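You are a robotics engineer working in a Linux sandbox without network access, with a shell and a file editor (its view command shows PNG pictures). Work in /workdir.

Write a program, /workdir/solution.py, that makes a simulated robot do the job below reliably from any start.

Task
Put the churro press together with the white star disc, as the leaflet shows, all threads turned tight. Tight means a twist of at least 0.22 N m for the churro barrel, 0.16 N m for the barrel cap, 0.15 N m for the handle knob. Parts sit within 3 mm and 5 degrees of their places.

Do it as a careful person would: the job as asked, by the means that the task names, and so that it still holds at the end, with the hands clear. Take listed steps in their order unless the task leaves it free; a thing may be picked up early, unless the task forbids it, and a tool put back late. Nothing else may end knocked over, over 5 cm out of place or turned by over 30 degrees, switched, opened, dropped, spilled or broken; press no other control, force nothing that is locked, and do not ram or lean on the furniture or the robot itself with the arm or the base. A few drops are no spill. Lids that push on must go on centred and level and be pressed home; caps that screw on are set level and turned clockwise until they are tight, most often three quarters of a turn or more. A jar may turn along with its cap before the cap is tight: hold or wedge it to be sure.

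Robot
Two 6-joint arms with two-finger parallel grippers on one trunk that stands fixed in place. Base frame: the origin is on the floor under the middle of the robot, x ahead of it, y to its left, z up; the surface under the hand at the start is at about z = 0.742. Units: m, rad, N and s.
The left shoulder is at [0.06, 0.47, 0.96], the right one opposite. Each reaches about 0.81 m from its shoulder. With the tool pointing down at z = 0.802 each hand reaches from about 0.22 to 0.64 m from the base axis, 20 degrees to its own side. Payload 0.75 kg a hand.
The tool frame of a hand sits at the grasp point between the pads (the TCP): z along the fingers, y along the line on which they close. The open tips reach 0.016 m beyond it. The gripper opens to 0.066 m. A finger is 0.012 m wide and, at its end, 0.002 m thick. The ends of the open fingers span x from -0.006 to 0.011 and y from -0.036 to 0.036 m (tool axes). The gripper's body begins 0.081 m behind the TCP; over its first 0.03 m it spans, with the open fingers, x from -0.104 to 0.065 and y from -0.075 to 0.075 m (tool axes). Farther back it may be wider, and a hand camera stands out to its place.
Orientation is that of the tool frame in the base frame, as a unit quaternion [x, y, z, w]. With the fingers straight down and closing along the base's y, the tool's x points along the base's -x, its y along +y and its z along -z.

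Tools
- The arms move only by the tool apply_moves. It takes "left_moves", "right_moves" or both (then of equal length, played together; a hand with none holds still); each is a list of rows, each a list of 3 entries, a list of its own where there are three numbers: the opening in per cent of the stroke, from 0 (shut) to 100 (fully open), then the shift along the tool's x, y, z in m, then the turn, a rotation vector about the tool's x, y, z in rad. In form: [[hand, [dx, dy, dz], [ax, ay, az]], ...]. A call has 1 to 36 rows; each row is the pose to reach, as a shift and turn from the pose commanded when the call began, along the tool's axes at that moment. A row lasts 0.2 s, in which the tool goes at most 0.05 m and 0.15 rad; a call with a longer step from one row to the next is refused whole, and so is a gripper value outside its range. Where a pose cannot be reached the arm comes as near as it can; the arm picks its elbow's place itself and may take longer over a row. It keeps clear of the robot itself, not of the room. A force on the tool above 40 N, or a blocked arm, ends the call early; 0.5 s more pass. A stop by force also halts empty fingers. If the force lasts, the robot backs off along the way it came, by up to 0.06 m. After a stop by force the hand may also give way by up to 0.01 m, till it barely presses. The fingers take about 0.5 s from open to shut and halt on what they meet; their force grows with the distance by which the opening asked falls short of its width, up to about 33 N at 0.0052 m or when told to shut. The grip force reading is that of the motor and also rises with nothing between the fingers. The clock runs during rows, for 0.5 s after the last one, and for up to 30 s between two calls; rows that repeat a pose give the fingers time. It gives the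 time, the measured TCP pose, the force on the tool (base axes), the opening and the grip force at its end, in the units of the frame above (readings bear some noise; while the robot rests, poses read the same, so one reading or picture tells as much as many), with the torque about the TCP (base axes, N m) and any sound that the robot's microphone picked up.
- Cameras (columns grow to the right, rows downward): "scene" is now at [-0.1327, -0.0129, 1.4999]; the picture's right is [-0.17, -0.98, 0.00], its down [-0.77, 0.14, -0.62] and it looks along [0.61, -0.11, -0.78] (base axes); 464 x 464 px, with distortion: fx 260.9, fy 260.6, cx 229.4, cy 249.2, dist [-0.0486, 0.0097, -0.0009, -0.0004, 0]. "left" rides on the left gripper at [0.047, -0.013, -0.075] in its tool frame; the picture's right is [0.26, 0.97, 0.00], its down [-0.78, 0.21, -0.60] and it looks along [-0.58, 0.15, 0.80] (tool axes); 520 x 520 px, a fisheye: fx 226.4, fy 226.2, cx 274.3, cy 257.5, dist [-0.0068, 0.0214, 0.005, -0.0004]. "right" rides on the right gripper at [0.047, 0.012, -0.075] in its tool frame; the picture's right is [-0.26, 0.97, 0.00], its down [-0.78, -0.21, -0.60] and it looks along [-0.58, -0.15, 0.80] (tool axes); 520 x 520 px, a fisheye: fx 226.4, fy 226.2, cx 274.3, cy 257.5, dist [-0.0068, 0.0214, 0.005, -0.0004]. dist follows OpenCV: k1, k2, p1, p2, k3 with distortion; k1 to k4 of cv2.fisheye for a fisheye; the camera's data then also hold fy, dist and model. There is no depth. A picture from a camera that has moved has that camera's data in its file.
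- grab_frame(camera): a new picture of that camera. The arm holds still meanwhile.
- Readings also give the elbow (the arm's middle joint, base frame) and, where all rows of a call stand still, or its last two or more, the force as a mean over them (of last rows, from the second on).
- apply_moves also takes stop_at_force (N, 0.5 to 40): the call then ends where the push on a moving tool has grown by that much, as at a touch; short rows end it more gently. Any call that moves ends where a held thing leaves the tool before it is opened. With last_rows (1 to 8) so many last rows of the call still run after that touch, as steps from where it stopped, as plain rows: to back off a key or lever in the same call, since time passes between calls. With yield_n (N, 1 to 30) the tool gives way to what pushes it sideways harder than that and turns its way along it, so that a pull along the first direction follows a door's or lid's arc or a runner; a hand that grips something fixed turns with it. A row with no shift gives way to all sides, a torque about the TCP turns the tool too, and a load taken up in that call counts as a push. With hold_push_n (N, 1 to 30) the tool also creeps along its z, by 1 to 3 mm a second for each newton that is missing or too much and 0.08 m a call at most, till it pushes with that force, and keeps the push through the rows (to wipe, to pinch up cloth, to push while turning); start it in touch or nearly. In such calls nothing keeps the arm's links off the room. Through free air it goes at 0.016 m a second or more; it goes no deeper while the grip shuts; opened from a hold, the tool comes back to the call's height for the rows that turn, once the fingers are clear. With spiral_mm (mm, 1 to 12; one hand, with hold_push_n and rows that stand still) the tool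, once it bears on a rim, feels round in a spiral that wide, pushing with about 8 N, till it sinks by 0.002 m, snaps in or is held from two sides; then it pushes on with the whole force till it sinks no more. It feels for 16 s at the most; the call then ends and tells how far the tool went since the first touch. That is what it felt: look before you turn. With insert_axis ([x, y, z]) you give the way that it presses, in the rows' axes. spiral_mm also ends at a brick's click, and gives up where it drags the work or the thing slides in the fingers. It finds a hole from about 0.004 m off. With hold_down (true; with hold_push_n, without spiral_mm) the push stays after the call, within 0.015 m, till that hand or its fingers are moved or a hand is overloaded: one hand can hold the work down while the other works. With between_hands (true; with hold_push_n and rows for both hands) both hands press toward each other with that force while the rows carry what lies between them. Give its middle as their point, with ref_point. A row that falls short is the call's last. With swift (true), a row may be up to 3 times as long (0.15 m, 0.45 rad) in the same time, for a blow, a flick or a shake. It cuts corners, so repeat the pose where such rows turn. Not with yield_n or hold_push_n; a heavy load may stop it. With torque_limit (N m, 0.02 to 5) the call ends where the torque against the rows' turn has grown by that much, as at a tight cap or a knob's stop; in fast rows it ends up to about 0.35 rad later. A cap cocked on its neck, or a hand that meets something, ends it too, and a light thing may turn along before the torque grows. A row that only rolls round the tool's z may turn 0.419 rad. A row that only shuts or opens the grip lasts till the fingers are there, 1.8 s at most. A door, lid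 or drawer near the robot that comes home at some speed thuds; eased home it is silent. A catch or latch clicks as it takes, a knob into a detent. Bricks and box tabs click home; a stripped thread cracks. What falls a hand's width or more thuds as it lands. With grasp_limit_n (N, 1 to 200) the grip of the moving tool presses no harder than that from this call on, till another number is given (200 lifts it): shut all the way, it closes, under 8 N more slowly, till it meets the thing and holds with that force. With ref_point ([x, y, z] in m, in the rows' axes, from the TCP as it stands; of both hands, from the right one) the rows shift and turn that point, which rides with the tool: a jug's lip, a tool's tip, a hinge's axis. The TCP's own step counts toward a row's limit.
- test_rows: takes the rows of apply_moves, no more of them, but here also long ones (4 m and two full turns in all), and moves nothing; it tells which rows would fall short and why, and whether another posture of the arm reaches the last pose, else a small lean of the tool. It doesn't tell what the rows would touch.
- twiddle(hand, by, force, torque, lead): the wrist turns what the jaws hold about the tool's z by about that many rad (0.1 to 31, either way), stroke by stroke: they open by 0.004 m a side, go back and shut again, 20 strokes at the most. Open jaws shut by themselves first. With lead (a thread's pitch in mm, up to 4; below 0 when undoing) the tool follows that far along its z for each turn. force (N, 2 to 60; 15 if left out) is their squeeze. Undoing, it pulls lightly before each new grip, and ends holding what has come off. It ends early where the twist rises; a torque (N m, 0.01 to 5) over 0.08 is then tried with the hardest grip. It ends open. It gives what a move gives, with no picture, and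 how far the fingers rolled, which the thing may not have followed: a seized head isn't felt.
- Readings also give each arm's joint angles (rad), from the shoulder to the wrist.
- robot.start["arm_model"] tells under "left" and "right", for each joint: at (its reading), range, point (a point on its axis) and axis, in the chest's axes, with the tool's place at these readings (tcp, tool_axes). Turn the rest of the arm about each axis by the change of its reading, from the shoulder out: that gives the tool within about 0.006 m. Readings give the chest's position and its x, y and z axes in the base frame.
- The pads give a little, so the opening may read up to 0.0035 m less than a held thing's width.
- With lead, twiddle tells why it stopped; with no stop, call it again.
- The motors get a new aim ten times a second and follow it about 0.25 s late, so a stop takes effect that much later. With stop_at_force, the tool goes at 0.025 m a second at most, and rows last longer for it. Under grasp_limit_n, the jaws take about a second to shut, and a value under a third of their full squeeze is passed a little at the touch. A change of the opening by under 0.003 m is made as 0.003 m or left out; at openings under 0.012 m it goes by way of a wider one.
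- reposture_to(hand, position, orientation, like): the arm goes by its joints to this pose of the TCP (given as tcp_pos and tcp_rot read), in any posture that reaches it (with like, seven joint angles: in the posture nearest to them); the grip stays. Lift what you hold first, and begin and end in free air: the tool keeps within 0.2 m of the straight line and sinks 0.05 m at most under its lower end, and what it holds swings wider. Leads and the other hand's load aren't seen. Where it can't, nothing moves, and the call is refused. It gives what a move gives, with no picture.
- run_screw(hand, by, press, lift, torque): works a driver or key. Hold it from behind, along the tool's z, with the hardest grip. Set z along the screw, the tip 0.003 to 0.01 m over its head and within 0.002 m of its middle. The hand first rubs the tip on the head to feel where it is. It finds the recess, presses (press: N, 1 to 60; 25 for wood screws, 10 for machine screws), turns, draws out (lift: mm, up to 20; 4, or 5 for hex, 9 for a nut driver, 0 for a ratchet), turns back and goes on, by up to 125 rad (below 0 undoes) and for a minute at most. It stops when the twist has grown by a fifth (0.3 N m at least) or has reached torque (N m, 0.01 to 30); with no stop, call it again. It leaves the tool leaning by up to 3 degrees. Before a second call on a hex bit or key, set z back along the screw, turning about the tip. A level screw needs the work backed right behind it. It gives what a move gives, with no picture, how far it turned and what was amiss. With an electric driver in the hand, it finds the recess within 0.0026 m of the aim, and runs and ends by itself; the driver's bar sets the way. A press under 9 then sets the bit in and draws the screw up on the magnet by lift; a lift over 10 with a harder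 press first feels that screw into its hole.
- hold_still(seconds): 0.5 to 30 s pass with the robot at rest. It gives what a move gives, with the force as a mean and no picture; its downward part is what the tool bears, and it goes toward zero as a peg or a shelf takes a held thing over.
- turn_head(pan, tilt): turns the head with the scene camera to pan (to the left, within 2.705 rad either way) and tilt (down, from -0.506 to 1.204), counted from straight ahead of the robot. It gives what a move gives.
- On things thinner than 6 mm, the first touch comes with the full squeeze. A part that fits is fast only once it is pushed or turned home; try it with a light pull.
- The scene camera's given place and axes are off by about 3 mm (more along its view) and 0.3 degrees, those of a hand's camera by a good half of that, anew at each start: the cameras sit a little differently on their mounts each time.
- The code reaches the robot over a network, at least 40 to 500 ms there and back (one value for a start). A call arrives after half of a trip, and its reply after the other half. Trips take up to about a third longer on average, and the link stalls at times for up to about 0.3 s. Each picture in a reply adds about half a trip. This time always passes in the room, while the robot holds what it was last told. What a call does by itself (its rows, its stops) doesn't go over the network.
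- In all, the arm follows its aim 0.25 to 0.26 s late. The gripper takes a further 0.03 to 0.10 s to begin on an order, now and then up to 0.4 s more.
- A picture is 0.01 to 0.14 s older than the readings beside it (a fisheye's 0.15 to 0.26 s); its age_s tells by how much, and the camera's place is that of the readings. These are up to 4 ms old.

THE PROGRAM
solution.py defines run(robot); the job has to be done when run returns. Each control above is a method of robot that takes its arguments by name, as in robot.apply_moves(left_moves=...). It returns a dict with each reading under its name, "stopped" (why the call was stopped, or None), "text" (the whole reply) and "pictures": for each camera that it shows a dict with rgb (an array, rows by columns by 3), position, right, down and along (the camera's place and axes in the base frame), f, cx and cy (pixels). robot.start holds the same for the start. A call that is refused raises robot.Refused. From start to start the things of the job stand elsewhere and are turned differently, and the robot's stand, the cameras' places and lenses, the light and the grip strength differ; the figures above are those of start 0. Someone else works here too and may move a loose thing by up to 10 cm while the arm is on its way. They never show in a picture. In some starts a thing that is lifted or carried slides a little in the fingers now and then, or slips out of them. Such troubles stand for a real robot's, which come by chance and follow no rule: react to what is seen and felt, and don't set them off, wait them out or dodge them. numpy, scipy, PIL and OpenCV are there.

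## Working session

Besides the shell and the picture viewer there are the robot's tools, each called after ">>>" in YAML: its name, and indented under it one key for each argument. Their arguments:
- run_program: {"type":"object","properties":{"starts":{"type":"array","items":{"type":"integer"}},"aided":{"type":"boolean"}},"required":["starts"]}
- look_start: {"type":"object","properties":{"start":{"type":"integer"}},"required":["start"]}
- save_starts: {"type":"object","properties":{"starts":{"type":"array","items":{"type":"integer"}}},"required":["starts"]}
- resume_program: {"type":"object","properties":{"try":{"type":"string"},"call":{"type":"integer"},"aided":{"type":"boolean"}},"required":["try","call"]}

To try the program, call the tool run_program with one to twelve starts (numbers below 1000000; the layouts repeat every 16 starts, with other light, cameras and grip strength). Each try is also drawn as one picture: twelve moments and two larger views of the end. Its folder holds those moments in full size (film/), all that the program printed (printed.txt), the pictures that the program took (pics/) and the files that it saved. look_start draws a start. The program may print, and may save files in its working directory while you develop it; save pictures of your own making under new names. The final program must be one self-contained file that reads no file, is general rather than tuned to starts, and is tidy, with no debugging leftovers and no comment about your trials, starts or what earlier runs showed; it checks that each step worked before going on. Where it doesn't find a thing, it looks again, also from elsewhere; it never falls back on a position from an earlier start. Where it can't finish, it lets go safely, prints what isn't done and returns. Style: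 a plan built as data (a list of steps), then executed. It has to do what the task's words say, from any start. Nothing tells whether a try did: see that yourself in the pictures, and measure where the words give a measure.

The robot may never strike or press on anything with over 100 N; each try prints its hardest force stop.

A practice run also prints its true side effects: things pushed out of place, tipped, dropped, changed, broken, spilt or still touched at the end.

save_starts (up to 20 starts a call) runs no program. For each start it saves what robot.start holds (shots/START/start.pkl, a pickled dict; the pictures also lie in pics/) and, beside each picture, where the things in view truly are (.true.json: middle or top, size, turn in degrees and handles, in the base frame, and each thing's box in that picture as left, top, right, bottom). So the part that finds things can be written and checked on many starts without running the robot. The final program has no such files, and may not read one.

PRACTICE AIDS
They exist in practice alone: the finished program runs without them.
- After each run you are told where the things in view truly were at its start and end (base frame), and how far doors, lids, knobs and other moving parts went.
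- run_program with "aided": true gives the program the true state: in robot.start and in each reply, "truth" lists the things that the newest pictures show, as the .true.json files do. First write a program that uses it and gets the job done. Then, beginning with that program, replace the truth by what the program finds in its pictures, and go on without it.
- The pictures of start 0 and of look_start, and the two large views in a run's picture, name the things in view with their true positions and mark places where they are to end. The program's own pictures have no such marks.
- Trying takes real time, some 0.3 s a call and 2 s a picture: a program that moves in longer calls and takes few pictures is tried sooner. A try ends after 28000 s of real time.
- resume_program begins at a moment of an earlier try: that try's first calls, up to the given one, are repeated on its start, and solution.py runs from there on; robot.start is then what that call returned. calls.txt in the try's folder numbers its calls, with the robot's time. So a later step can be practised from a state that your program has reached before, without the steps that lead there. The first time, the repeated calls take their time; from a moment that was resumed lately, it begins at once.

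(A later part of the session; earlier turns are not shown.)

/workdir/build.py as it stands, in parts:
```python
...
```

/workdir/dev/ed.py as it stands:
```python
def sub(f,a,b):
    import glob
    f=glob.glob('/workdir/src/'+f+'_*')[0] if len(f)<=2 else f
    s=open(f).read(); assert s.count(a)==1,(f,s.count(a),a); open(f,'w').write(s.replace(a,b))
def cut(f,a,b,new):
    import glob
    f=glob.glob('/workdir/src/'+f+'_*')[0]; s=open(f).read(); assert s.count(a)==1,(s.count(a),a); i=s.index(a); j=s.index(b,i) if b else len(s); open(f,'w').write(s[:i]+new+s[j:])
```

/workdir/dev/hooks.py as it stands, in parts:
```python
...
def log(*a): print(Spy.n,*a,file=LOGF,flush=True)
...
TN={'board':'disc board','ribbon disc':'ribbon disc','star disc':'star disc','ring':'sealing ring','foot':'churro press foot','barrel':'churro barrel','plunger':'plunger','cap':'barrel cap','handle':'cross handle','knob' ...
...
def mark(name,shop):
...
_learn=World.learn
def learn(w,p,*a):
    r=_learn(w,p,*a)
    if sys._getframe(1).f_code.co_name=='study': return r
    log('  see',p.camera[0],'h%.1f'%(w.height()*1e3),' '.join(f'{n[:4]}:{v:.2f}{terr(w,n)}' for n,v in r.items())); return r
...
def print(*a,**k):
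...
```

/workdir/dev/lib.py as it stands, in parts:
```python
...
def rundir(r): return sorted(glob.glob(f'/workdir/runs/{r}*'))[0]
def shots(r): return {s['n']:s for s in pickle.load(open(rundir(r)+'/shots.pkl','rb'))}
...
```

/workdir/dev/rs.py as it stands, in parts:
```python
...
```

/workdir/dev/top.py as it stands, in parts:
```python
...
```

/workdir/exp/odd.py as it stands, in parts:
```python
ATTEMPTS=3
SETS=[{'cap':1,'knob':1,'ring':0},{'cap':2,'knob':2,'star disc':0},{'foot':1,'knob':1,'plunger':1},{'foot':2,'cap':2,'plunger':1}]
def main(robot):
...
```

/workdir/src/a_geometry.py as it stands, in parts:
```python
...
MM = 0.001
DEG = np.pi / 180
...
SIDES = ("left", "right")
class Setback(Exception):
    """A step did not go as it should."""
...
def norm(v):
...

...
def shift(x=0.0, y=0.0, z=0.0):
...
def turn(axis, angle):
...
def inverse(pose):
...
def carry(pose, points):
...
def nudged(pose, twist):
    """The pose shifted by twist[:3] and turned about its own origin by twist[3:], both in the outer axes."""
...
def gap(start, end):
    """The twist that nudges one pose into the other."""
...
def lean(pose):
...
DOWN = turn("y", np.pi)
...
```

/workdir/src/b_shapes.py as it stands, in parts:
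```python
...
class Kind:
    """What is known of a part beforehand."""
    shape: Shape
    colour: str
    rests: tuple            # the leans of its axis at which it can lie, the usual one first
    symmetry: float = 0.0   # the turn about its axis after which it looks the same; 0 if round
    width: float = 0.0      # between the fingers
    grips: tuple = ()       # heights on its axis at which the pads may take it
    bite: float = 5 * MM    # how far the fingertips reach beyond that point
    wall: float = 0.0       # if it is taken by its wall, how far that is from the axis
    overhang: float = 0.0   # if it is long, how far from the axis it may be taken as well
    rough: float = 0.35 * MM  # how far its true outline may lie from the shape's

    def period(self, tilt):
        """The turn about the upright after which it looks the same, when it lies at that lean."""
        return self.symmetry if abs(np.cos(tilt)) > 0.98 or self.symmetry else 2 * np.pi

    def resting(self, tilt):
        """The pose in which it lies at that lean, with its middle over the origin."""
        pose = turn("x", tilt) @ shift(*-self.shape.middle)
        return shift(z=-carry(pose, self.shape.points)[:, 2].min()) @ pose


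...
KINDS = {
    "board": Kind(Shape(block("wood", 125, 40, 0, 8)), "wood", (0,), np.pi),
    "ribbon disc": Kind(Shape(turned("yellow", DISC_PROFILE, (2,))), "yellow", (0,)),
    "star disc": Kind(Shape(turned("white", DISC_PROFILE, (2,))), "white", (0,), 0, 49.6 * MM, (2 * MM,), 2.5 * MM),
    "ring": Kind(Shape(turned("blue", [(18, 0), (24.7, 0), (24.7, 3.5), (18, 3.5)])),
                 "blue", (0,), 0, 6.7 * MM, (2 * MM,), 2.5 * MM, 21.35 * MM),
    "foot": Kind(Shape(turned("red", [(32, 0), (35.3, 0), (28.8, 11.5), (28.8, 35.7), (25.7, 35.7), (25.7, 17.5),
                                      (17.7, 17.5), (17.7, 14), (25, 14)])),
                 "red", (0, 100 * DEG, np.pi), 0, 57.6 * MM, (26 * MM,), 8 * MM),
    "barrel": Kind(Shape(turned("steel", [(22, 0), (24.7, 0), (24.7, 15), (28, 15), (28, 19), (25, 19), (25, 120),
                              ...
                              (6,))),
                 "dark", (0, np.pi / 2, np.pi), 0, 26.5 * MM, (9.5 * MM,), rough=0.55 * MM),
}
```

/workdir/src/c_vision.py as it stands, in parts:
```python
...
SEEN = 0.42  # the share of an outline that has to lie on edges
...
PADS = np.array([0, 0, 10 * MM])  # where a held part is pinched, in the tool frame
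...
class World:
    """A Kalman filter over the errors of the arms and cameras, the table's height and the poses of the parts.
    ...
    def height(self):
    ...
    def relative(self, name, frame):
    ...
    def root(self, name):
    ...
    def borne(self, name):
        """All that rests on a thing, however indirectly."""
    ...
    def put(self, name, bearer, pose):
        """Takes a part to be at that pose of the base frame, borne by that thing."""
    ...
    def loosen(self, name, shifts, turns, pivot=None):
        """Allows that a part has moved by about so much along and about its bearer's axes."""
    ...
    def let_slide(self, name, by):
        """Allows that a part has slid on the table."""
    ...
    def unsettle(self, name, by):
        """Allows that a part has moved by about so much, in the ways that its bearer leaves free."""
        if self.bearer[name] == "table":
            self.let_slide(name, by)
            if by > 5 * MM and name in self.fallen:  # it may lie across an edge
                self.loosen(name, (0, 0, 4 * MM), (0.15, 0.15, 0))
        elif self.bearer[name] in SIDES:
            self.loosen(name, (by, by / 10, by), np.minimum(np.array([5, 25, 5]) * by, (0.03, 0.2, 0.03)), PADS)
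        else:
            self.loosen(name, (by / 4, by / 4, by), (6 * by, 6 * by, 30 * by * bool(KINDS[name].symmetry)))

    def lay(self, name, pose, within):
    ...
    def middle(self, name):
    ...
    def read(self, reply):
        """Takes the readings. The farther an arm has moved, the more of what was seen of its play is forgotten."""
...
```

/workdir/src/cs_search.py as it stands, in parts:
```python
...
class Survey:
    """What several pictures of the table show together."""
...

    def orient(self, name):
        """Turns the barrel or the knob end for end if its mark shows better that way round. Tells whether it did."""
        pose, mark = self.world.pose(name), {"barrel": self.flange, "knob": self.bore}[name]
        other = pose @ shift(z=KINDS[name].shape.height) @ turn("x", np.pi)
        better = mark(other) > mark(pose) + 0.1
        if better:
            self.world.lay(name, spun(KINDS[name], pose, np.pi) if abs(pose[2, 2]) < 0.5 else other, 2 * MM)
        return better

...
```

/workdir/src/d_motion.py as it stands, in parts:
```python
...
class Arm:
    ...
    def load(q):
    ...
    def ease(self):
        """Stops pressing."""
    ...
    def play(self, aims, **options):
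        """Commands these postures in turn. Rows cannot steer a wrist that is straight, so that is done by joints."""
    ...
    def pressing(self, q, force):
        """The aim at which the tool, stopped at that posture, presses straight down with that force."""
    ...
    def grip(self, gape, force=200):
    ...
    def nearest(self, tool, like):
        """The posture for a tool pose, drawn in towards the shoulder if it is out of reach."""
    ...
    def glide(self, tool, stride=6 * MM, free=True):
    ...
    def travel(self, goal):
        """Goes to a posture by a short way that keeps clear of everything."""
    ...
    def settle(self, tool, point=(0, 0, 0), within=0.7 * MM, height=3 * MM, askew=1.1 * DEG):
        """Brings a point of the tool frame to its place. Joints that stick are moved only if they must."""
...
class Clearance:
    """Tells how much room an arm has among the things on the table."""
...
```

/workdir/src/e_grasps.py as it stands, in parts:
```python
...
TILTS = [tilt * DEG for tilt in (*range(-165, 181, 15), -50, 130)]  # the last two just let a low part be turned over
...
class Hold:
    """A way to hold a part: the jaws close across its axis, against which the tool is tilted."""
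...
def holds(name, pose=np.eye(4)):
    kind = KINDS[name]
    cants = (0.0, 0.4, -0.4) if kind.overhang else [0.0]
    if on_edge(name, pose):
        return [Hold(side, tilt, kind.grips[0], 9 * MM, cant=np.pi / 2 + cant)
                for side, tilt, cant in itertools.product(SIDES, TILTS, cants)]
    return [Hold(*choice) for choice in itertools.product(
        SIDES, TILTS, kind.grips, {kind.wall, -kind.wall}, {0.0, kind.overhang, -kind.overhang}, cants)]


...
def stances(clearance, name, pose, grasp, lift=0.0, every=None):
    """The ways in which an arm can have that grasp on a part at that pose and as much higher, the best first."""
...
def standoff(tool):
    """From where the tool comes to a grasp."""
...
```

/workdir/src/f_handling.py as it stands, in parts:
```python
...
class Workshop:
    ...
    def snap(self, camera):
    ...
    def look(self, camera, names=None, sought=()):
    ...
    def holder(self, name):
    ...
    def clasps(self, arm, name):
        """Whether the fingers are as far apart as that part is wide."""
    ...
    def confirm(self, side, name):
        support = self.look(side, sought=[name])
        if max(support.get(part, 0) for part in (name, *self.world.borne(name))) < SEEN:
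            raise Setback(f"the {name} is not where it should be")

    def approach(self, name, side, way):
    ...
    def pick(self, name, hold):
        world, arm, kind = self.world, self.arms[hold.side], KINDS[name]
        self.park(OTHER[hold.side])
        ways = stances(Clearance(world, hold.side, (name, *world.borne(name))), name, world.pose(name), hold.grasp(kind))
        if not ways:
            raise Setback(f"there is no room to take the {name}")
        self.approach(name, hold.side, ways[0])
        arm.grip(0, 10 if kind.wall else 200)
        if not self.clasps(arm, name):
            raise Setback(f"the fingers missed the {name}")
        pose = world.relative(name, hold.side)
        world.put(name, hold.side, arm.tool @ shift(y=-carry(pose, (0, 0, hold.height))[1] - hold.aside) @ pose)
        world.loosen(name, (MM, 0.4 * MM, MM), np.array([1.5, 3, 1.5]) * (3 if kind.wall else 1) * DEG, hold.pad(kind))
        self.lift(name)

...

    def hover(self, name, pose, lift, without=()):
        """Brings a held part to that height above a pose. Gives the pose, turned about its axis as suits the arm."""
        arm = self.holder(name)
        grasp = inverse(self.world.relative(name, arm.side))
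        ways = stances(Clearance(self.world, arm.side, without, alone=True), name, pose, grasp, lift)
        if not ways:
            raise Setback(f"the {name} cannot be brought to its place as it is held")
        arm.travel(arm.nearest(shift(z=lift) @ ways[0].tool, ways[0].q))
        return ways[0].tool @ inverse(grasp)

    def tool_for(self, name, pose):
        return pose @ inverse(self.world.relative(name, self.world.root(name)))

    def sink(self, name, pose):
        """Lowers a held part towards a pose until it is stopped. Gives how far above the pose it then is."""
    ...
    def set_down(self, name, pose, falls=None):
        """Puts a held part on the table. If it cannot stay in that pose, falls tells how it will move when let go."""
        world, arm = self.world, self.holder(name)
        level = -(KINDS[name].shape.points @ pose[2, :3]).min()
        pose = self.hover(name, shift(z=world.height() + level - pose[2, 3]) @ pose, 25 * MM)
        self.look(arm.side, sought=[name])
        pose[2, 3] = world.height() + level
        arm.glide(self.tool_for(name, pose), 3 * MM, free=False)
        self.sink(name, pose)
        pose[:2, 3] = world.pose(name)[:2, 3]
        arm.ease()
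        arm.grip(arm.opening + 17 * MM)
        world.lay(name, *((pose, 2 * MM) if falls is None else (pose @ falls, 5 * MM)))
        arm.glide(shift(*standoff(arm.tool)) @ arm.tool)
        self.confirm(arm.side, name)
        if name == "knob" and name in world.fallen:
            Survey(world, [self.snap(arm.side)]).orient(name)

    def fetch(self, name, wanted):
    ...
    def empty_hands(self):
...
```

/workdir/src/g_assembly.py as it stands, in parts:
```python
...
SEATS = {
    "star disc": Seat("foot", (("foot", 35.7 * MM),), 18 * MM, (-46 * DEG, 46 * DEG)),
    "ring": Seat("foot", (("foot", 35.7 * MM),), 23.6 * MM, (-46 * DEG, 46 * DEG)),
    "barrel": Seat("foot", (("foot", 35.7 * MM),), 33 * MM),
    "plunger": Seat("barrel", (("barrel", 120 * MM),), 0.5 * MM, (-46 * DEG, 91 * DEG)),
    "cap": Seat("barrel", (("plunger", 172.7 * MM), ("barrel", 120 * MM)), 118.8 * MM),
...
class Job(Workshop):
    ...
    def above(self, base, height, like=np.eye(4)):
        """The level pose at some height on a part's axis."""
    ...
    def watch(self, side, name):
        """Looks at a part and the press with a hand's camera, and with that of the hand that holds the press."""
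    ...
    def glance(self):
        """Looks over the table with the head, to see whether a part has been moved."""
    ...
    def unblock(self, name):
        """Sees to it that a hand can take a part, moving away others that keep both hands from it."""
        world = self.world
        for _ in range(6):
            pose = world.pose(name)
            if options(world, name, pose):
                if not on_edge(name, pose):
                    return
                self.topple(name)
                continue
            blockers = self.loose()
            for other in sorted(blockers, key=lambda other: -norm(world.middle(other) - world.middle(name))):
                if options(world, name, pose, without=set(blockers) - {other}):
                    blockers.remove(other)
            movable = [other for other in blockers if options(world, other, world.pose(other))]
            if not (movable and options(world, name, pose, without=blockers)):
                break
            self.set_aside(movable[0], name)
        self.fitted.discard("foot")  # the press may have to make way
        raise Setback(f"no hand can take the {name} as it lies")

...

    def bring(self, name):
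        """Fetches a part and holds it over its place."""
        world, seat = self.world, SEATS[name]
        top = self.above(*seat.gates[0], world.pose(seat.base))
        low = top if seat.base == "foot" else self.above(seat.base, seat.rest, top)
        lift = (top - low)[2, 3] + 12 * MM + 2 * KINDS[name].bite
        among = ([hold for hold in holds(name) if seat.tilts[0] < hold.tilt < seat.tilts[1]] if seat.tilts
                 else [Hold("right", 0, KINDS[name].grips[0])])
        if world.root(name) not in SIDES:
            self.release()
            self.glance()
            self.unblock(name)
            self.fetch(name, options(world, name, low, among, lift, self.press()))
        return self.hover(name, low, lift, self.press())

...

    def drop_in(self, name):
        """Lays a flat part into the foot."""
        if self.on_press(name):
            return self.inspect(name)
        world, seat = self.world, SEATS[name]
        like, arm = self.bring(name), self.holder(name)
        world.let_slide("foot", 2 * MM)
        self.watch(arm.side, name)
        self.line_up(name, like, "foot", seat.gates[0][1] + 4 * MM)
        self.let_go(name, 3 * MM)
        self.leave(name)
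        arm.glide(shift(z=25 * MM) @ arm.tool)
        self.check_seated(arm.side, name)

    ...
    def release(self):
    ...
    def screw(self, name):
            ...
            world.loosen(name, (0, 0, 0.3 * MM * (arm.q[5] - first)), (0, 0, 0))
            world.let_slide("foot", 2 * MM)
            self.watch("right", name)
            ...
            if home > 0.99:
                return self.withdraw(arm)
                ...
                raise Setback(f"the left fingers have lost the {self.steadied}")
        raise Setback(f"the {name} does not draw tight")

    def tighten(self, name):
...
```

```bash
cd /workdir/dev && cat > e_.py <<'E'
from ed import *
sub('cs','def orient(self, name):','def orient(self, name, margin=0.1):')
sub('cs','mark(pose) + 0.1\n','mark(pose) + margin\n')
sub('f','''        support = self.look(side, sought=[name])
        if max(support.get(part, 0) for part in (name, *self.world.borne(name))) < SEEN:
            raise Setback(f"the {name} is not where it should be")
''','''        """Checks with a hand's camera that a part is as believed."""
        world, picture = self.world, self.snap(side)
        support = world.learn(picture, sought=[name])
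        if max(support.get(part, 0) for part in (name, *world.borne(name))) < SEEN:
            raise Setback(f"the {name} is not where it should be")
        unsure = world.bearer[name] == "table" and name in {"barrel", *world.fallen & {"knob"}}
        if unsure and Survey(world, [picture]).orient(name, 0.28):
            raise Setback(f"the {name} lies the other way round")
''')
sub('f','''        if name == "knob" and name in world.fallen:
            Survey(world, [self.snap(arm.side)]).orient(name)
''','')
cut('f','    def hover(self','    def tool_for','''    def hover(self, name, pose, lift, without=(), leans=(0,)):
        """Brings a held part to that height above a pose, at the first possible of some leans from it.

        Gives the pose, so leant and turned about its axis as suits the arm."""
        arm = self.holder(name)
        clearance = Clearance(self.world, arm.side, without, alone=True)
        grasp = inverse(self.world.relative(name, arm.side))
        for angle in leans:
            for way in stances(clearance, name, pose, grasp @ shift(*PADS) @ turn("y", angle) @ shift(*-PADS), lift):
                arm.travel(arm.nearest(shift(z=lift) @ way.tool, way.q))
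                return way.tool @ inverse(grasp)
        raise Setback(f"the {name} cannot be brought to its place as it is held")

''')
cut('f','''        level = -(KINDS[name].shape.points @ pose[2, :3]).min()''','''        arm.glide(shift(*standoff(arm.tool)) @ arm.tool)
        self.confirm''','''
        def grounded(each):
            return shift(z=world.height() - carry(each, KINDS[name].shape.points)[:, 2].min()) @ each

        held = self.hover(name, grounded(pose), 25 * MM, leans=(0, 0.1, -0.1, 0.2, -0.2))
        self.look(arm.side, sought=[name])
        arm.glide(self.tool_for(name, grounded(held)), 3 * MM, free=False)
        self.sink(name, grounded(held))
        pose = grounded(nudged(held, np.r_[(world.pose(name) - held)[:3, 3], np.cross(held[:3, 2], pose[:3, 2])]))
        arm.ease()
        arm.grip(arm.opening + 17 * MM)
        world.lay(name, *((pose, 2 * MM) if falls is None else (pose @ falls, 5 * MM)))
''')
sub('b','''    rough: float''','''    steepest: float = np.pi  # the greatest tilt of a hold at which the open fingers get past it
    rough: float''')
sub('b','(26 * MM,), 8 * MM),','(26 * MM,), 8 * MM, steepest=95 * DEG),')
sub('e','''    return [Hold(*choice) for choice in itertools.product(
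        SIDES, TILTS, kind.grips,''','''    tilts = [tilt for tilt in TILTS if abs(tilt) <= kind.steepest]
    return [Hold(*choice) for choice in itertools.product(
        SIDES, tilts, kind.grips,''')
sub('g','''        if world.root(name) not in SIDES:
            self.release()
            self.glance()
''','''        if not self.well_held(name):
            self.release()
            self.empty_hands()
            self.glance()
''')
sub('g','''    def bring(self, name):''','''    def well_held(self, name):
        """Whether a part is in a hand; if it is to be turned, along the axis of the right wrist."""
        side = self.world.root(name)
        if SEATS[name].tilts:
            return side in SIDES
        return side == "right" and lean(DOWN @ self.world.relative(name, side)) < 12 * DEG

    def bring(self, name):''')
cut('g','''        for _ in range(6):
            self.watch(arm.side, name)''','    def drop_in','''        for slack in (1, 1, 1, 1, 1.5, 2, 3):
            self.watch(arm.side, name)
            if not self.well_held(name):
                raise Setback(f"the {name} has swung in the fingers")
            goal = self.above(base, height, like)
            off = gap(goal, world.pose(name)) / slack
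            if norm(off[:2]) < 0.7 * MM and abs(off[2]) < 2 * MM and norm(off[3:5]) < 2 * DEG:
                return
            arm.settle(self.tool_for(name, goal), world.relative(name, arm.side)[:3, 3], 0.5 * MM, 1.5 * MM)
        raise Setback(f"the {name} does not come into line with the {base}")

''')
sub('g','''        raise Setback(f"the {name} does not draw tight")
''','''        self.tug(name)
        raise Setback(f"the {name} does not draw tight")

    def tug(self, name):
        """Pulls lightly on a part. If its thread has not caught, it comes off and stays in the right hand."""
        world, arm = self.world, self.arms["right"]
        arm.grip(0)
        held, before = world.relative(name, "right"), (arm.tool - world.pose("left"))[2, 3]
        arm.play([arm.pressing(arm.q, -12)] * 4)
        if (arm.tool - world.pose("left"))[2, 3] > before + 7 * MM and self.clasps(arm, name):
            world.put(name, "right", arm.tool @ held)
            world.unsettle(name, 2 * MM)
            del self.wound[name]
''')
E
python e_.py; cat > t_.py <<'E'
from rs import *
A={}
for d in sorted(glob.glob('/workdir/runs/04[34]_*')+glob.glob('/workdir/runs/03[0-7]_*')):
    r=d.split('/')[-1]
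    if not os.path.exists(d+'/shots.pkl'): continue
    L=open(d+'/log.txt').read().split('\n'); S=shots(r)
    for i,l in enumerate(L):
        if 'LINE_UP' in l and not SEATS[l.split()[2]].tilts:
            n=l.split()[2]; m=[m for m in L[i+1:i+4] if ' see r' in m]
            if m:
                w=World(); w.__dict__.update(pickle.loads(zlib.decompress(S[int(m[0].split()[0])]['world']))); A.setdefault(n,[]).append(round(lean(DOWN@w.relative(n,'right'))/DEG))
for n in A: print(n,sorted(A[n])[::-1][:14],len(A[n]))
E
python t_.py
```

```text
Traceback (most recent call last):
  File "/workdir/dev/t_.py", line 8, in <module>
    if 'LINE_UP' in l and not SEATS[l.split()[2]].tilts:
                              ~~~~~^^^^^^^^^^^^^^
KeyError: 'star'
```

```bash
cd /workdir/dev && sed -i "s/and not SEATS\[l.split()\[2\]\].tilts/and l.split()[2] in ('barrel','cap','handle','knob')/" t_.py && python t_.py; cd ..; cat runs/04[34]_*/log.txt runs/03[0-7]*/log.txt | grep -E "^[0-9]+ +  ?= \[" | tr -d '[]' | awk '$9 ~ /^[a-z]/ && $8 !~ /^[a-z]/ {x=sqrt($3*$3+$4*$4); a=sqrt($6*$6+$7*$7); if (x>1.05||$5>3||$5<-3||a>3) printf "%s %.1f %.1f %.1f; ", $9,x,$5,a}'
```

```text
knob [50, 50, 10, 10, 8, 7, 6, 6, 5, 5, 4, 3, 3, 2] 29
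barrel [1, 1, 1, 1, 1, 1, 1, 1, 1, 1, 1, 1, 0, 0] 36
cap [4, 4, 1, 1, 1, 1, 1, 1, 1, 1, 1, 1, 1, 1] 64
handle [4, 1, 1, 1, 1, 1, 1, 1, 1, 1, 1, 1, 1, 1] 28
barrel 2.1 0.0 0.1; plunger 1.7 -0.8 0.6; ring 3.3 0.2 0.7; barrel 2.9 -0.0 0.9; star 2.1 3.4 0.3; ring 3.1 4.3 0.2; plunger 1.9 -1.1 0.6; star 1.6 3.1 0.3; 
```

```bash
cd /workdir; for d in runs/04[34]_* runs/03[0-7]*; do grep -E "^[0-9]+ +  ?= \[" $d/log.txt | tr -d '[]' | awk -v d=${d:5} '$9=="knob" && $16>2 {printf "%s@%s: %s; ", d, $1, $16}'; done; echo; cd dev; python - <<'E'
from rs import *
for d in sorted(glob.glob('/workdir/runs/04[3]_*')+glob.glob('/workdir/runs/037_*')):
    r=d.split('/')[-1]; L=open(d+'/log.txt').read().split('\n'); S=shots(r)
    i=[i for i,l in enumerate(L) if 'PICK knob' in l]
    if not i: continue
    o=[]
    for m in [m for m in L[i[-1]:] if ' see ' in m][3:13]:
        w=World(); w.__dict__.update(pickle.loads(zlib.decompress(S[int(m.split()[0])]['world'])))
        if w.bearer['knob']=='right': o.append((m.split()[0],m.split()[2],round(w.relative('knob','right')[0,2]/DEG)))
    if o and max(abs(x[2]) for x in o)>4: print(r,*[f'{a}{b}:{c}' for a,b,c in o])
E
```

```text
043_start48@507: 11; 043_start51@521: 4; 043_start52@516: 169; 043_start52@600: 172; 043_start53@496: 3; 043_start56@461: 4; 043_start58@557: 9; 044_start2@686: 3; 030_start8@524: 3; 036_start36@531: 7; 037_start33@527: 5; 037_start34@578: 10; 037_start39@546: 3; 037_start47@489: 5; 
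037_start32 452l:1 454l:1 459l:1 460r:-7 462l:2 463r:-5 474l:-5 475r:4 479l:3 480r:3
037_start33 514l:1 516l:1 520l:1 521r:1 523l:1 524r:6 526l:5 527r:5
037_start34 549l:1 551l:1 556l:1 557r:3 559l:2 560r:1 562l:2 563r:-4 567l:-3 568r:-9
037_start47 463l:1 465l:1 472l:1 473r:1 475l:2 476r:8 478l:6 479r:-1 482l:1 483r:7
043_start48 445l:1 447l:1 451l:1 452r:3 454l:3 455r:10 465l:8 466r:0 478l:1 479r:10
043_start50 593l:2 595l:2 600l:2 601r:2 603l:2 604r:-6 608l:2 609r:2
043_start51 498l:1 500l:1 505l:1 506r:2 508l:2 509r:7 515l:5 516r:4 520l:4 521r:3
043_start52 572l:-1 574l:-1 578l:-1 579r:1 581l:0 582r:1 585l:-1 586r:1 588l:0 589r:-6
043_start53 476l:1 478l:1 482l:1 483r:1 485l:1 486r:0 492l:1 493r:-4 495l:-2 496r:-5
043_start58 534l:2 536l:2 540l:2 541r:3 543l:2 544r:2 548l:2 549r:-8 556l:-9 557r:-18
043_start59 550l:1 552l:1 556l:1 557r:1 559l:1 560r:-5 562l:1 563r:1 566l:2 567r:2
```

```bash
cd /workdir/dev; cat > e_.py <<'E'
from ed import *
sub('c','''            self.loosen(name, (by, by / 10, by), np.minimum(np.array([5, 25, 5]) * by, (0.03, 0.2, 0.03)), PADS)
''','''            swings = np.minimum(np.array([5, 25, 5]) * by, (0.03, 0.2, 0.03)) * min(KINDS[name].wobble, 1)
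            self.loosen(name, (by, by / 10, by), swings, PADS)
''')
sub('f','np.array([1.5, 3, 1.5]) * (3 if kind.wall else 1) * DEG','np.array([1.5, 3, 1.5]) * kind.wobble * DEG')
sub('b','''    steepest: float''','''    wobble: float = 1.0     # how freely it swings between the fingers
    steepest: float''')
sub('b','2.5 * MM, 21.35 * MM),','2.5 * MM, 21.35 * MM, wobble=3),')
sub('b','(9.5 * MM,), rough','(9.5 * MM,), wobble=0.2, rough')
E
python e_.py; cat > t_.py <<'E'
from rs import *
for r in '037_start32 037_start34 037_start47 043_start48 043_start58 043_start51 043_start53 036_start36 037_start33'.split():
  d=rundir(r); L=open(d+'/log.txt').read().split('\n'); S=shots(r)
  i=[i for i,l in enumerate(L) if 'PICK knob' in l][-1]; j=[i for i,l in enumerate(L) if 'CHECK_SEATED right knob' in l][0]
  ks=[int(m.split()[0]) for m in L[i:j] if ' see ' in m][2:]
  for wob in (1,.2):
    KINDS['knob'].wobble=wob; w,p=load(r,S[ks[0]]); o=[]
    w.put('knob','right',w.pose('knob')); w.loosen('knob',(MM, 0.4 * MM, MM), np.array([1.5, 3, 1.5]) * wob * DEG,PADS)
    for k in ks:
        w0,p=load(r,S[k]); w.read(p.readings); w.let_slide('foot',MM); p=w.picture(p.camera,p.shot); s=w.learn(p,None if k==ks[0] else ['knob','foot',*w.borne('foot')],['knob']); T=S[k]['truth']
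        if p.camera=='right':
            e=(w.middle('knob')-T[TN['knob']]['centre']-w.middle('handle')+T[TN['handle']]['centre'])*1e3
            o.append(f"{s.get('knob',0):.2f}/{w.relative('knob','right')[0,2]/DEG:.0f}"+(' [%.1f %.1f %.1f]'%tuple(e) if k in ks[-3:] else ''))
    print(r[-7:],wob,*o)
E
python t_.py
```

```text
start32 1 0.85/1 0.84/4 0.77/-5 0.91/5 0.90/3 [0.5 0.5 0.1] 0.88/3 [-0.1 0.1 0.1]
start32 0.2 0.83/0 0.85/4 0.90/2 0.87/3 0.87/2 [0.3 0.4 0.3] 0.91/3 [-0.5 -0.2 1.1]
start34 1 0.76/1 0.79/3 0.86/2 0.85/-3 0.72/-9 0.75/16 0.69/16 [-0.8 -0.7 3.1] 0.70/32 [-1.9 -0.0 4.9]
start34 0.2 0.73/0 0.84/1 0.89/1 0.89/-2 0.77/-0 0.77/1 0.77/2 [0.1 -0.2 1.6] 0.81/2 [-1.6 0.0 2.2]
start47 1 0.85/1 0.77/2 0.71/4 0.81/2 0.68/6 [0.1 1.2 -0.1] 0.86/4 [-0.2 1.3 0.1]
start47 0.2 0.80/0 0.72/2 0.66/6 0.81/4 0.78/4 [-0.2 1.1 0.5] 0.84/4 [-0.3 1.3 0.3]
start48 1 0.82/2 0.87/4 0.84/5 0.90/2 0.70/8 0.83/1 0.79/10 [0.8 0.9 1.3] 0.77/13 [0.8 0.5 1.6]
start48 0.2 0.80/0 0.91/2 0.87/3 0.89/2 0.84/3 0.87/1 0.83/2 [0.0 0.4 1.7] 0.84/2 [-0.2 -0.4 2.4]
start58 1 0.83/2 0.87/3 0.92/2 0.71/-10 [-0.6 -0.2 1.9] 0.68/-18 [-0.6 -0.8 2.6]
start58 0.2 0.85/0 0.90/3 0.86/3 0.89/3 [-0.6 0.7 0.7] 0.79/2 [-0.3 0.3 0.9]
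start51 1 0.86/1 0.89/3 0.83/5 0.82/4 [0.2 0.8 0.6] 0.82/3 [-0.4 0.8 0.9]
start51 0.2 0.85/0 0.95/3 0.87/4 0.82/4 [0.0 0.7 0.5] 0.85/3 [-0.4 0.9 0.8]
start53 1 0.80/1 0.87/1 0.81/1 0.73/1 [0.7 0.3 1.0] 0.74/1 [0.7 0.1 0.9]
start53 0.2 0.81/0 0.86/1 0.81/1 0.78/1 [0.7 0.3 1.0] 0.79/1 [0.7 0.0 1.0]
start36 1 0.84/1 0.87/2 0.86/-4 [0.2 0.5 0.6] 0.84/-13 [-0.0 0.2 2.0]
start36 0.2 0.81/0 0.89/1 0.90/2 [0.3 0.6 0.6] 0.92/2 [0.9 0.9 0.2]
start33 1 0.70/1 0.82/3 0.85/5 [1.2 1.2 0.4] 0.90/3 [0.2 0.4 1.3]
start33 0.2 0.69/0 0.83/3 0.83/5 [1.3 1.3 0.4] 0.87/4 [0.3 0.5 1.1]
```

```bash
cd /workdir; sed -i 's/wobble=0.2/wobble=0.15/' src/b_shapes.py; cat > dev/nm.py <<'E'
"""near misses: nm.py run-glob..."""
import glob,re,sys,numpy as np
A={}
for g in sys.argv[1:]:
  for d in sorted(glob.glob(f'/workdir/runs/{g}*')):
    L=open(d+'/log.txt').read().split('\n'); r=d.split('start')[-1]; cur=None
    for l in L:
        if 'LINE_UP' in l: cur=' '.join(l.split()[2:])
        m=re.findall(r'\[([-0-9.]+), ([-0-9.]+), ([-0-9.]+)\] yaw (\S+) tilt (\d+)',l)
        if cur and re.match(r'\d+ += \[',l) and len(m)==2:
            a,b=np.array(m,float); A.setdefault(cur+' off',[]).append((round(np.hypot(*(a-b)[:2])*1e3,1),r)); A.setdefault(cur+' tilt',[]).append((int(a[4]),r)); A.setdefault(cur+' basetilt',[]).append((int(b[4]),r)); cur=None
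        if ' twist ' in l and len(m)==2:
            a,b=np.array(m,float); A.setdefault('turn '+l.split()[5]+' tilt',[]).append((int(a[4]),r))
for k,v in A.items():
    best={}
    for x,r in v: best[r]=max(best.get(r,0),x)
    top=sorted(best.items(),key=lambda e:-e[1])[:6]
    if top[0][1]>1.5: print(k,' '.join(f'{x}({r})' for r,x in top))
E
python dev/nm.py 037 043; python build.py odd; python dev/reh.py 2>&1 | tail -3; head -30 dev/reh.py
```

```text
ring foot tilt 2(50) 1(32) 1(33) 1(37) 1(39) 1(43)
barrel foot off 2.2(55) 1.4(34) 1.4(43) 1.4(52) 1.4(53) 1.0(32)
turn barrel tilt 4(55) 2(34) 2(59) 1(37) 0(32) 0(33)
plunger barrel off 3.2(34) 3.2(46) 2.2(43) 2.2(47) 2.2(53) 1.4(44)
cap plunger off 8.1(45) 4.2(54) 3.2(33) 3.2(50) 2.2(34) 2.2(39)
cap plunger basetilt 3(45) 1(33) 1(39) 1(47) 1(50) 1(52)
cap barrel off 2.2(46) 1.4(32) 1.4(34) 1.4(45) 1.4(51) 1.4(54)
turn cap tilt 5(58) 1(33) 1(35) 1(37) 1(46) 1(47)
handle plunger off 2.2(44) 2.2(46) 2.2(49) 2.0(53) 1.4(34) 1.4(43)
handle plunger tilt 3(51) 1(32) 1(33) 1(34) 1(37) 1(43)
knob plunger off 4.2(52) 3.6(43) 2.2(34) 1.0(33) 1.0(39) 1.0(44)
knob plunger tilt 172(52) 11(48) 10(34) 9(58) 5(33) 5(47)
turn knob tilt 172(52) 1(33) 1(39) 1(43) 1(44) 1(45)
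    sheet(Pool(2).map(reh,sys.argv[1:] or ['w'+f[:-4] for f in sorted(os.listdir('w'))],1),5)
                                                                      ~~~~~~~~~~^^^^^
FileNotFoundError: [Errno 2] No such file or directory: 'w'
"""kinematic rehearsal of the plan: reh.py w16 t3 ..."""
import lib
from lib import *
from top import wl,top
OUT=[]
lib.log=lambda *a:OUT.append('roll%.1f'%(a[2]-a[1])) if a[0]=='roll' and a[2]-a[1]<5 else None
lib.tr=lib.F=lambda *a:''
def play(a,aims,**o):
    a.aim=np.clip(aims[-1],JOINT_LOW,JOINT_HIGH); a.world.joints[a.side]=a.aim+a.rest_lag(a.aim); a.world.opening[a.side]=a.gape or a.wid
Arm.play=play; Arm.rest=lambda a:setattr(a,'aim',a.q-a.rest_lag(a.q)); Arm.wid=.007
def follow(a,path,free=True): a.play([path[-1]-a.rest_lag(path[-1])])
Arm.follow=follow
class R(Job):
    def __init__(s,w):
        s.world=w; s.fitted=set(); s.sides=itertools.cycle([0]); s.steadied=None; s.wound={}; s.place=WORKPLACE; s.robot=type('r',(),{'start':{}}); s.arms={x:Arm(s.robot,w,x) for x in SIDES}
        for x in SIDES: w.joints[x]=PARKED.copy()
    def look(s,c,*a,**k): return {n:1 for n in KINDS}
    def clasps(s,a,n): a.wid=s.world.opening[a.side]=KINDS[n].width; return True
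    def pick(s,n,h,*a): OUT.append(f'{n[:4]}:{h.side[0]}{h.tilt/DEG:.0f}'); Job.pick(s,n,h,*a)
    def set_down(s,n,*p): OUT.append('>'); Job.set_down(s,n,*p)
    def sink(s,n,p): s.holder(n).glide(s.tool_for(n,p)); return 0
    def stroke(s,n,last): s.arms['right'].roll_to(last); return True
    def check_seated(s,*a): pass
    def square_up(s,n): s.arms['right'].wid=.007; Job.square_up(s,n)
def reh(k):
    OUT.clear(); t0=time.time()
    if k[0]=='w': w=wl(k[1:])
    elif k[0]=='r':
        rng=np.random.default_rng(int(k[1:])); w=wl(rng.choice(sorted(os.listdir('w')))[:-4]); N=['barrel','foot','plunger','handle','cap','knob']; C=np.array([w.middle(n)[:2] for n in N])
        for n in N: w.lose(n)
```

```bash
cd /workdir/dev; sed -i 's/^    def check_seated(s,\*a): pass/&\n    def confirm(s,*a): pass/; s/^Arm.follow=follow/Arm.follow=follow; Arm.swing_to=lambda a,q:True/' reh.py; (time timeout 550 python reh.py w16 w17 w18 w19 w23 w26 r1 r2) 2>&1 | tail -14 | cut -c1-200; cd ..; sed -i "s/{'foot':2,'cap':2,'plunger':1}/{'knob':1,'cap':2,'plunger':1}/" exp/odd.py; python build.py odd
```

```text
w17 hand:r0 > knob:l-45 > foot:r-45 > |0.33,-0.07| star:l-15 ring:l15 barr:l-50 > barr:r0 roll0.5 plun:r-15 cap:l-45 > cap:r0 hand:r0 knob:r0 37
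w16 plun:r-15 > foot:r-15 > |0.33,-0.07| star:l-15 ring:l-15 barr:r60 > barr:r0 roll0.5 plun:r-15 cap:r0 hand:l-30 > hand:r0 knob:r0 40
w19 foot:r-15 > |0.31,-0.08| star:l-15 ring:l-15 barr:r-75 > barr:r0 roll0.5 plun:r0 cap:r0 hand:r-45 > hand:r0 knob:r0 25
w18 plun:r-30 > barr:r-60 > cap:l-30 > knob:l-45 > foot:l-15 > |0.33,-0.07| star:l-15 ring:l0 barr:r0 roll0.5 plun:r-15 cap:r0 hand:r-15 > hand:r0 knob:r0 35
w23 hand:l0 > foot:l-15 > |0.32,-0.06| star:l15 ring:l0 barr:l-90 > barr:r0 roll0.5 plun:r0 cap:r-30 > cap:r0 hand:r-15 > hand:r0 knob:r-45 > knob:r0 36
w26 foot:r0 > |0.33,-0.07| star:l-15 ring:l-15 barr:r-75 > barr:r0 roll0.5 plun:r0 cap:r0 hand:l30 > hand:r0 knob:r0 50
r1 cap:l-15 > cap:r0 > foot:l-45 > |0.35,-0.10| star:l-15 ring:l-15 barr:r-75 > barr:r0 roll0.5 plun:r-15 cap:r0 hand:r-15 > hand:r0 knob:r0 25
r2 foot:r0 > |0.33,-0.08| star:l-15 ring:l-15 barr:r60 > barr:r0 roll0.5 plun:l-30 cap:r0 hand:r0 > hand:r0 knob:r-30 > knob:r0 37

real	2m39.303s
user	4m42.057s
sys	0m1.813s
```

>>> run_program:
  starts: [0,1,2,6,7,9]
  aided: true

```text
start 0: the program ran to its end; ended at 129 s after 44 calls; force stops 0; side effects: none; picture: runs/045_start0/film.png
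truly, at the start (base frame, m): churro press foot middle [0.578, -0.172, 0.76], turned 139.0 degrees; star disc middle [0.415, 0.167, 0.763], turned 88.0 degrees; sealing ring middle [0.33, 0.17, 0.762], turned 88.0 degrees; plunger middle [0.397, -0.033, 0.828], turned 10.0 degrees; cross handle middle [0.485, 0.036, 0.749], turned 152.0 degrees; churro barrel middle [0.71, -0.286, 0.769], turned 114.0 degrees; barrel cap middle [0.404, -0.182, 0.752], turned 12.0 degrees; handle knob middle [0.483, -0.167, 0.752], turned -68.0 degrees; disc board middle [0.415, 0.167, 0.751], turned -92.0 degrees; ribbon disc middle [0.5, 0.163, 0.763], turned 88.0 degrees; clamp bar middle [0.546, 0.285, 0.749], turned -92.0 degrees; hoof yoke middle [0.558, 0.36, 0.778], turned -92.0 degrees
truly, at the end (base frame, m): churro press foot middle [0.578, -0.172, 0.76], turned 139.0 degrees; star disc middle [0.415, 0.167, 0.763], turned 88.0 degrees; sealing ring middle [0.33, 0.17, 0.762], turned 88.0 degrees; plunger middle [0.397, -0.033, 0.828], turned 10.0 degrees; cross handle middle [0.485, 0.036, 0.749], turned 152.0 degrees; churro barrel middle [0.71, -0.286, 0.769], turned 114.0 degrees; barrel cap middle [0.404, -0.182, 0.752], turned 12.0 degrees; handle knob middle [0.483, -0.167, 0.752], turned -68.0 degrees; disc board middle [0.415, 0.167, 0.751], turned -92.0 degrees; ribbon disc middle [0.5, 0.163, 0.763], turned 88.0 degrees; clamp bar middle [0.546, 0.285, 0.749], turned -92.0 degrees; hoof yoke middle [0.558, 0.36, 0.778], turned -92.0 degrees; wooden post middle [0.397, 0.473, 0.756], turned -92.0 degrees; wooden brace middle [0.4, 0.673, 0.751], turned -92.0 degrees; leaflet middle [0.804, 0.049, 0.875], turned -87.0 degrees; glide ring middle [0.413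, 0.77, 0.747], turned 88.0 degrees
truly, parts that move: brown pizza box right front ear turns from 90 (shut) to 0 (open) degrees: -0 at the start, -0 to -0 on the way, -0 at the end
"solution.py", line 1535, in confirm
    support = world.learn(picture, sought=[name])
TypeError: learn() got an unexpected keyword argument 'sought'

start 1: the program ran to its end; ended at 124 s after 45 calls; force stops 0; side effects: none; picture: runs/045_start1/film.png
truly, at the start (base frame, m): churro press foot middle [0.586, -0.044, 0.751], turned -85.0 degrees; star disc middle [0.412, 0.283, 0.754], turned 76.0 degrees; sealing ring middle [0.33, 0.303, 0.753], turned 76.0 degrees; plunger middle [0.474, -0.045, 0.819], turned 49.0 degrees; cross handle middle [0.366, -0.054, 0.74], turned -50.0 degrees; churro barrel middle [0.548, 0.058, 0.76], turned -178.0 degrees; barrel cap middle [0.395, 0.126, 0.743], turned -55.0 degrees; handle knob middle [0.532, 0.151, 0.743], turned -9.0 degrees; disc board middle [0.412, 0.283, 0.742], turned -104.0 degrees; ribbon disc middle [0.495, 0.262, 0.754], turned 76.0 degrees; clamp bar middle [0.519, 0.388, 0.74], turned -90.0 degrees; hoof yoke middle [0.529, 0.463, 0.769], turned -90.0 degrees; wooden post middle [0.365, 0.57, 0.747], turned -90.0 degrees
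truly, at the end (base frame, m): churro press foot middle [0.586, -0.044, 0.751], turned -85.0 degrees; star disc middle [0.412, 0.283, 0.754], turned 76.0 degrees; sealing ring middle [0.33, 0.303, 0.753], turned 76.0 degrees; plunger middle [0.474, -0.045, 0.819], turned 49.0 degrees; cross handle middle [0.366, -0.054, 0.74], turned -50.0 degrees; churro barrel middle [0.548, 0.058, 0.76], turned -178.0 degrees; barrel cap middle [0.395, 0.126, 0.743], turned -55.0 degrees; handle knob middle [0.532, 0.151, 0.743], turned -9.0 degrees; wooden post middle [0.365, 0.57, 0.747], turned -90.0 degrees; leaflet middle [0.764, 0.086, 0.866], turned -92.0 degrees; ribbon disc middle [0.495, 0.262, 0.754], turned 76.0 degrees; disc board middle [0.412, 0.283, 0.742], turned -104.0 degrees; wooden brace middle [0.361, 0.77, 0.742], turned -90.0 degrees; hoof yoke middle [0.529, 0.463, 0.769], turned -90.0 degrees
truly, parts that move: brown pizza box right front ear turns from 90 (shut) to 0 (open) degrees: -0 at the start, -0 to -0 on the way, -0 at the end; brown pizza box inner wall turns from 90 (shut) to 0 (open) degrees: 0 at the start, 0 to 0 on the way, 0 at the end; brown pizza box wall top turns from 90 (shut) to 0 (open) degrees: -0 at the start, -0 to -0 on the way, -0 at the end; brown pizza box front wall turns from 90 (shut) to 0 (open) degrees: -0 at the start, -0 to -0 on the way, -0 at the end; brown pizza box left front ear turns from 90 (shut) to 0 (open) degrees: -0 at the start, -0 to -0 on the way, -0 at the end
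"solution.py", line 1535, in confirm
    support = world.learn(picture, sought=[name])
TypeError: learn() got an unexpected keyword argument 'sought'

start 2: the program ran to its end; ended at 124 s after 45 calls; force stops 0; side effects: none; picture: runs/045_start2/film.png
truly, at the start (base frame, m): churro press foot middle [0.464, 0.131, 0.757], turned 174.0 degrees; star disc middle [0.393, 0.275, 0.76], turned 92.0 degrees; sealing ring middle [0.308, 0.271, 0.759], turned 92.0 degrees; plunger middle [0.356, 0.097, 0.825], turned -86.0 degrees; cross handle middle [0.555, -0.039, 0.746], turned -176.0 degrees; churro barrel middle [0.335, -0.097, 0.765], turned 70.0 degrees; barrel cap middle [0.597, 0.122, 0.749], turned -77.0 degrees; handle knob middle [0.445, 0.388, 0.748], turned 168.0 degrees; disc board middle [0.393, 0.275, 0.748], turned -88.0 degrees; ribbon disc middle [0.478, 0.279, 0.76], turned 92.0 degrees; clamp bar middle [0.48, 0.455, 0.746], turned -83.0 degrees; hoof yoke middle [0.481, 0.53, 0.775], turned -83.0 degrees
truly, at the end (base frame, m): churro press foot middle [0.464, 0.131, 0.757], turned 174.0 degrees; sealing ring middle [0.308, 0.271, 0.759], turned 92.0 degrees; plunger middle [0.356, 0.097, 0.825], turned -86.0 degrees; cross handle middle [0.555, -0.039, 0.746], turned -176.0 degrees; churro barrel middle [0.335, -0.097, 0.765], turned 70.0 degrees; barrel cap middle [0.597, 0.122, 0.749], turned -77.0 degrees; handle knob middle [0.445, 0.388, 0.748], turned 168.0 degrees; disc board middle [0.393, 0.275, 0.748], turned -88.0 degrees; ribbon disc middle [0.478, 0.279, 0.76], turned 92.0 degrees; clamp bar middle [0.48, 0.455, 0.746], turned -83.0 degrees; hoof yoke middle [0.481, 0.53, 0.775], turned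 -83.0 degrees
truly, parts that move: brown pizza box inner wall turns from 90 (shut) to 0 (open) degrees: 0 at the start, 0 to 0 on the way, 0 at the end
"solution.py", line 1535, in confirm
    support = world.learn(picture, sought=[name])
TypeError: learn() got an unexpected keyword argument 'sought'

start 6: the program ran to its end; ended at 136 s after 45 calls; force stops 0; side effects: none; picture: runs/045_start6/film.png
truly, at the start (base frame, m): churro press foot middle [0.58, 0.179, 0.757], turned -148.0 degrees; star disc middle [0.509, 0.339, 0.76], turned 98.0 degrees; sealing ring middle [0.425, 0.327, 0.759], turned 98.0 degrees; plunger middle [0.307, 0.027, 0.826], turned 86.0 degrees; cross handle middle [0.456, -0.17, 0.747], turned 143.0 degrees; churro barrel middle [0.432, 0.048, 0.766], turned 18.0 degrees; barrel cap middle [0.488, -0.068, 0.749], turned 73.0 degrees; handle knob middle [0.603, -0.02, 0.749], turned 13.0 degrees; disc board middle [0.509, 0.339, 0.748], turned -82.0 degrees; ribbon disc middle [0.593, 0.35, 0.76], turned 98.0 degrees; clamp bar middle [0.509, 0.431, 0.746], turned -85.0 degrees; hoof yoke middle [0.512, 0.507, 0.775], turned -85.0 degrees
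truly, at the end (base frame, m): churro press foot middle [0.58, 0.179, 0.757], turned -148.0 degrees; star disc middle [0.509, 0.339, 0.76], turned 98.0 degrees; sealing ring middle [0.425, 0.327, 0.759], turned 98.0 degrees; plunger middle [0.307, 0.027, 0.826], turned 86.0 degrees; cross handle middle [0.456, -0.17, 0.747], turned 143.0 degrees; churro barrel middle [0.432, 0.048, 0.766], turned 18.0 degrees; barrel cap middle [0.488, -0.068, 0.749], turned 73.0 degrees; handle knob middle [0.603, -0.02, 0.749], turned 13.0 degrees; disc board middle [0.509, 0.339, 0.748], turned -82.0 degrees; ribbon disc middle [0.593, 0.35, 0.76], turned 98.0 degrees; clamp bar middle [0.509, 0.431, 0.746], turned -85.0 degrees
"solution.py", line 1535, in confirm
    support = world.learn(picture, sought=[name])
TypeError: learn() got an unexpected keyword argument 'sought'

start 7: the program ran to its end; ended at 131 s after 43 calls; force stops 0; side effects: none; picture: runs/045_start7/film.png
truly, at the start (base frame, m): churro press foot middle [0.551, 0.116, 0.766], turned -4.0 degrees; star disc middle [0.452, 0.271, 0.769], turned 102.0 degrees; sealing ring middle [0.368, 0.254, 0.768], turned 102.0 degrees; plunger middle [0.385, -0.16, 0.834], turned 24.0 degrees; cross handle middle [0.362, -0.044, 0.755], turned 148.0 degrees; churro barrel middle [0.505, -0.096, 0.775], turned 36.0 degrees; barrel cap middle [0.444, 0.055, 0.758], turned -98.0 degrees; handle knob middle [0.566, 0.004, 0.757], turned 37.0 degrees; ribbon disc middle [0.535, 0.288, 0.769], turned 102.0 degrees; disc board middle [0.452, 0.271, 0.757], turned -78.0 degrees; clamp bar middle [0.51, 0.387, 0.755], turned -92.0 degrees; hoof yoke middle [0.522, 0.461, 0.784], turned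 -92.0 degrees; wooden post middle [0.361, 0.573, 0.762], turned -92.0 degrees; leaflet middle [0.752, 0.129, 0.881], turned -81.0 degrees
truly, at the end (base frame, m): churro press foot middle [0.551, 0.116, 0.766], turned -4.0 degrees; star disc middle [0.452, 0.271, 0.769], turned 102.0 degrees; sealing ring middle [0.368, 0.254, 0.768], turned 102.0 degrees; plunger middle [0.385, -0.16, 0.834], turned 24.0 degrees; cross handle middle [0.362, -0.044, 0.755], turned 148.0 degrees; churro barrel middle [0.505, -0.096, 0.775], turned 36.0 degrees; barrel cap middle [0.444, 0.055, 0.758], turned -98.0 degrees; handle knob middle [0.566, 0.004, 0.757], turned 37.0 degrees; wooden post middle [0.361, 0.573, 0.762], turned -92.0 degrees; hoof yoke middle [0.522, 0.461, 0.784], turned -92.0 degrees; wooden brace middle [0.362, 0.774, 0.757], turned -92.0 degrees; brown pizza box inner wall middle [0.541, -0.558, 0.749], turned to 0.0 degrees (shut 90.0, open 0.0); clamp bar middle [0.51, 0.387, 0.755], turned -92.0 degrees
truly, parts that move: brown pizza box right front ear turns from 90 (shut) to 0 (open) degrees: -0 at the start, -0 to -0 on the way, -0 at the end; brown pizza box right side turns from 90 (shut) to 0 (open) degrees: 0 at the start, 0 to 0 on the way, 0 at the end; brown pizza box inner wall turns from 90 (shut) to 0 (open) degrees: 0 at the start, 0 to 0 on the way, 0 at the end; brown pizza box wall top turns from 90 (shut) to 0 (open) degrees: -0 at the start, -0 to -0 on the way, -0 at the end
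"solution.py", line 1535, in confirm
    support = world.learn(picture, sought=[name])
TypeError: learn() got an unexpected keyword argument 'sought'

start 9: the program ran to its end; ended at 121 s after 43 calls; force stops 0; side effects: none; picture: runs/045_start9/film.png
truly, at the start (base frame, m): churro press foot middle [0.505, -0.173, 0.75], turned 138.0 degrees; star disc middle [0.512, 0.157, 0.753], turned 84.0 degrees; sealing ring middle [0.427, 0.166, 0.752], turned 84.0 degrees; plunger middle [0.631, -0.064, 0.819], turned -82.0 degrees; cross handle middle [0.377, -0.019, 0.74], turned -93.0 degrees; churro barrel middle [0.613, 0.029, 0.759], turned 8.0 degrees; barrel cap middle [0.642, -0.147, 0.742], turned -47.0 degrees; handle knob middle [0.424, 0.07, 0.742], turned -3.0 degrees; disc board middle [0.512, 0.157, 0.741], turned -96.0 degrees; ribbon disc middle [0.596, 0.149, 0.753], turned 84.0 degrees
truly, at the end (base frame, m): churro press foot middle [0.505, -0.173, 0.75], turned 138.0 degrees; star disc middle [0.512, 0.157, 0.753], turned 84.0 degrees; sealing ring middle [0.427, 0.166, 0.752], turned 84.0 degrees; plunger middle [0.631, -0.064, 0.819], turned -82.0 degrees; cross handle middle [0.377, -0.019, 0.74], turned -93.0 degrees; churro barrel middle [0.613, 0.029, 0.759], turned 8.0 degrees; barrel cap middle [0.642, -0.147, 0.742], turned -47.0 degrees; handle knob middle [0.424, 0.07, 0.742], turned -3.0 degrees; disc board middle [0.512, 0.157, 0.741], turned -96.0 degrees; ribbon disc middle [0.596, 0.149, 0.753], turned 84.0 degrees; clamp bar middle [0.56, 0.373, 0.739], turned -91.0 degrees; hoof yoke middle [0.571, 0.448, 0.768], turned -91.0 degrees; leaflet middle [0.83, 0.02, 0.865], turned -98.0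 degrees; wooden post middle [0.408, 0.557, 0.746], turned -91.0 degrees; brown pizza box right front ear middle [0.496, -0.622, 0.734], turned to -0.0 degrees (shut 90.0, open 0.0)
truly, parts that move: brown pizza box right front ear turns from 90 (shut) to 0 (open) degrees: -0 at the start, -0 to -0 on the way, -0 at the end
"solution.py", line 1535, in confirm
    support = world.learn(picture, sought=[name])
TypeError: learn() got an unexpected keyword argument 'sought'
```

```bash
cd /workdir; sed -i 's/^def learn(w,p,\*a):/def learn(w,p,*a,**k):/; s/r=_learn(w,p,\*a)$/r=_learn(w,p,*a,**k)/' dev/hooks.py; python build.py odd; grep -n "def learn\|_learn(w" solution.py
```

```text
717:    def learn_mount(self, picture):
750:    def learn(self, picture, names=None, sought=()):
2358:def learn(w,p,*a,**k):
2359:    r=_learn(w,p,*a,**k)
```

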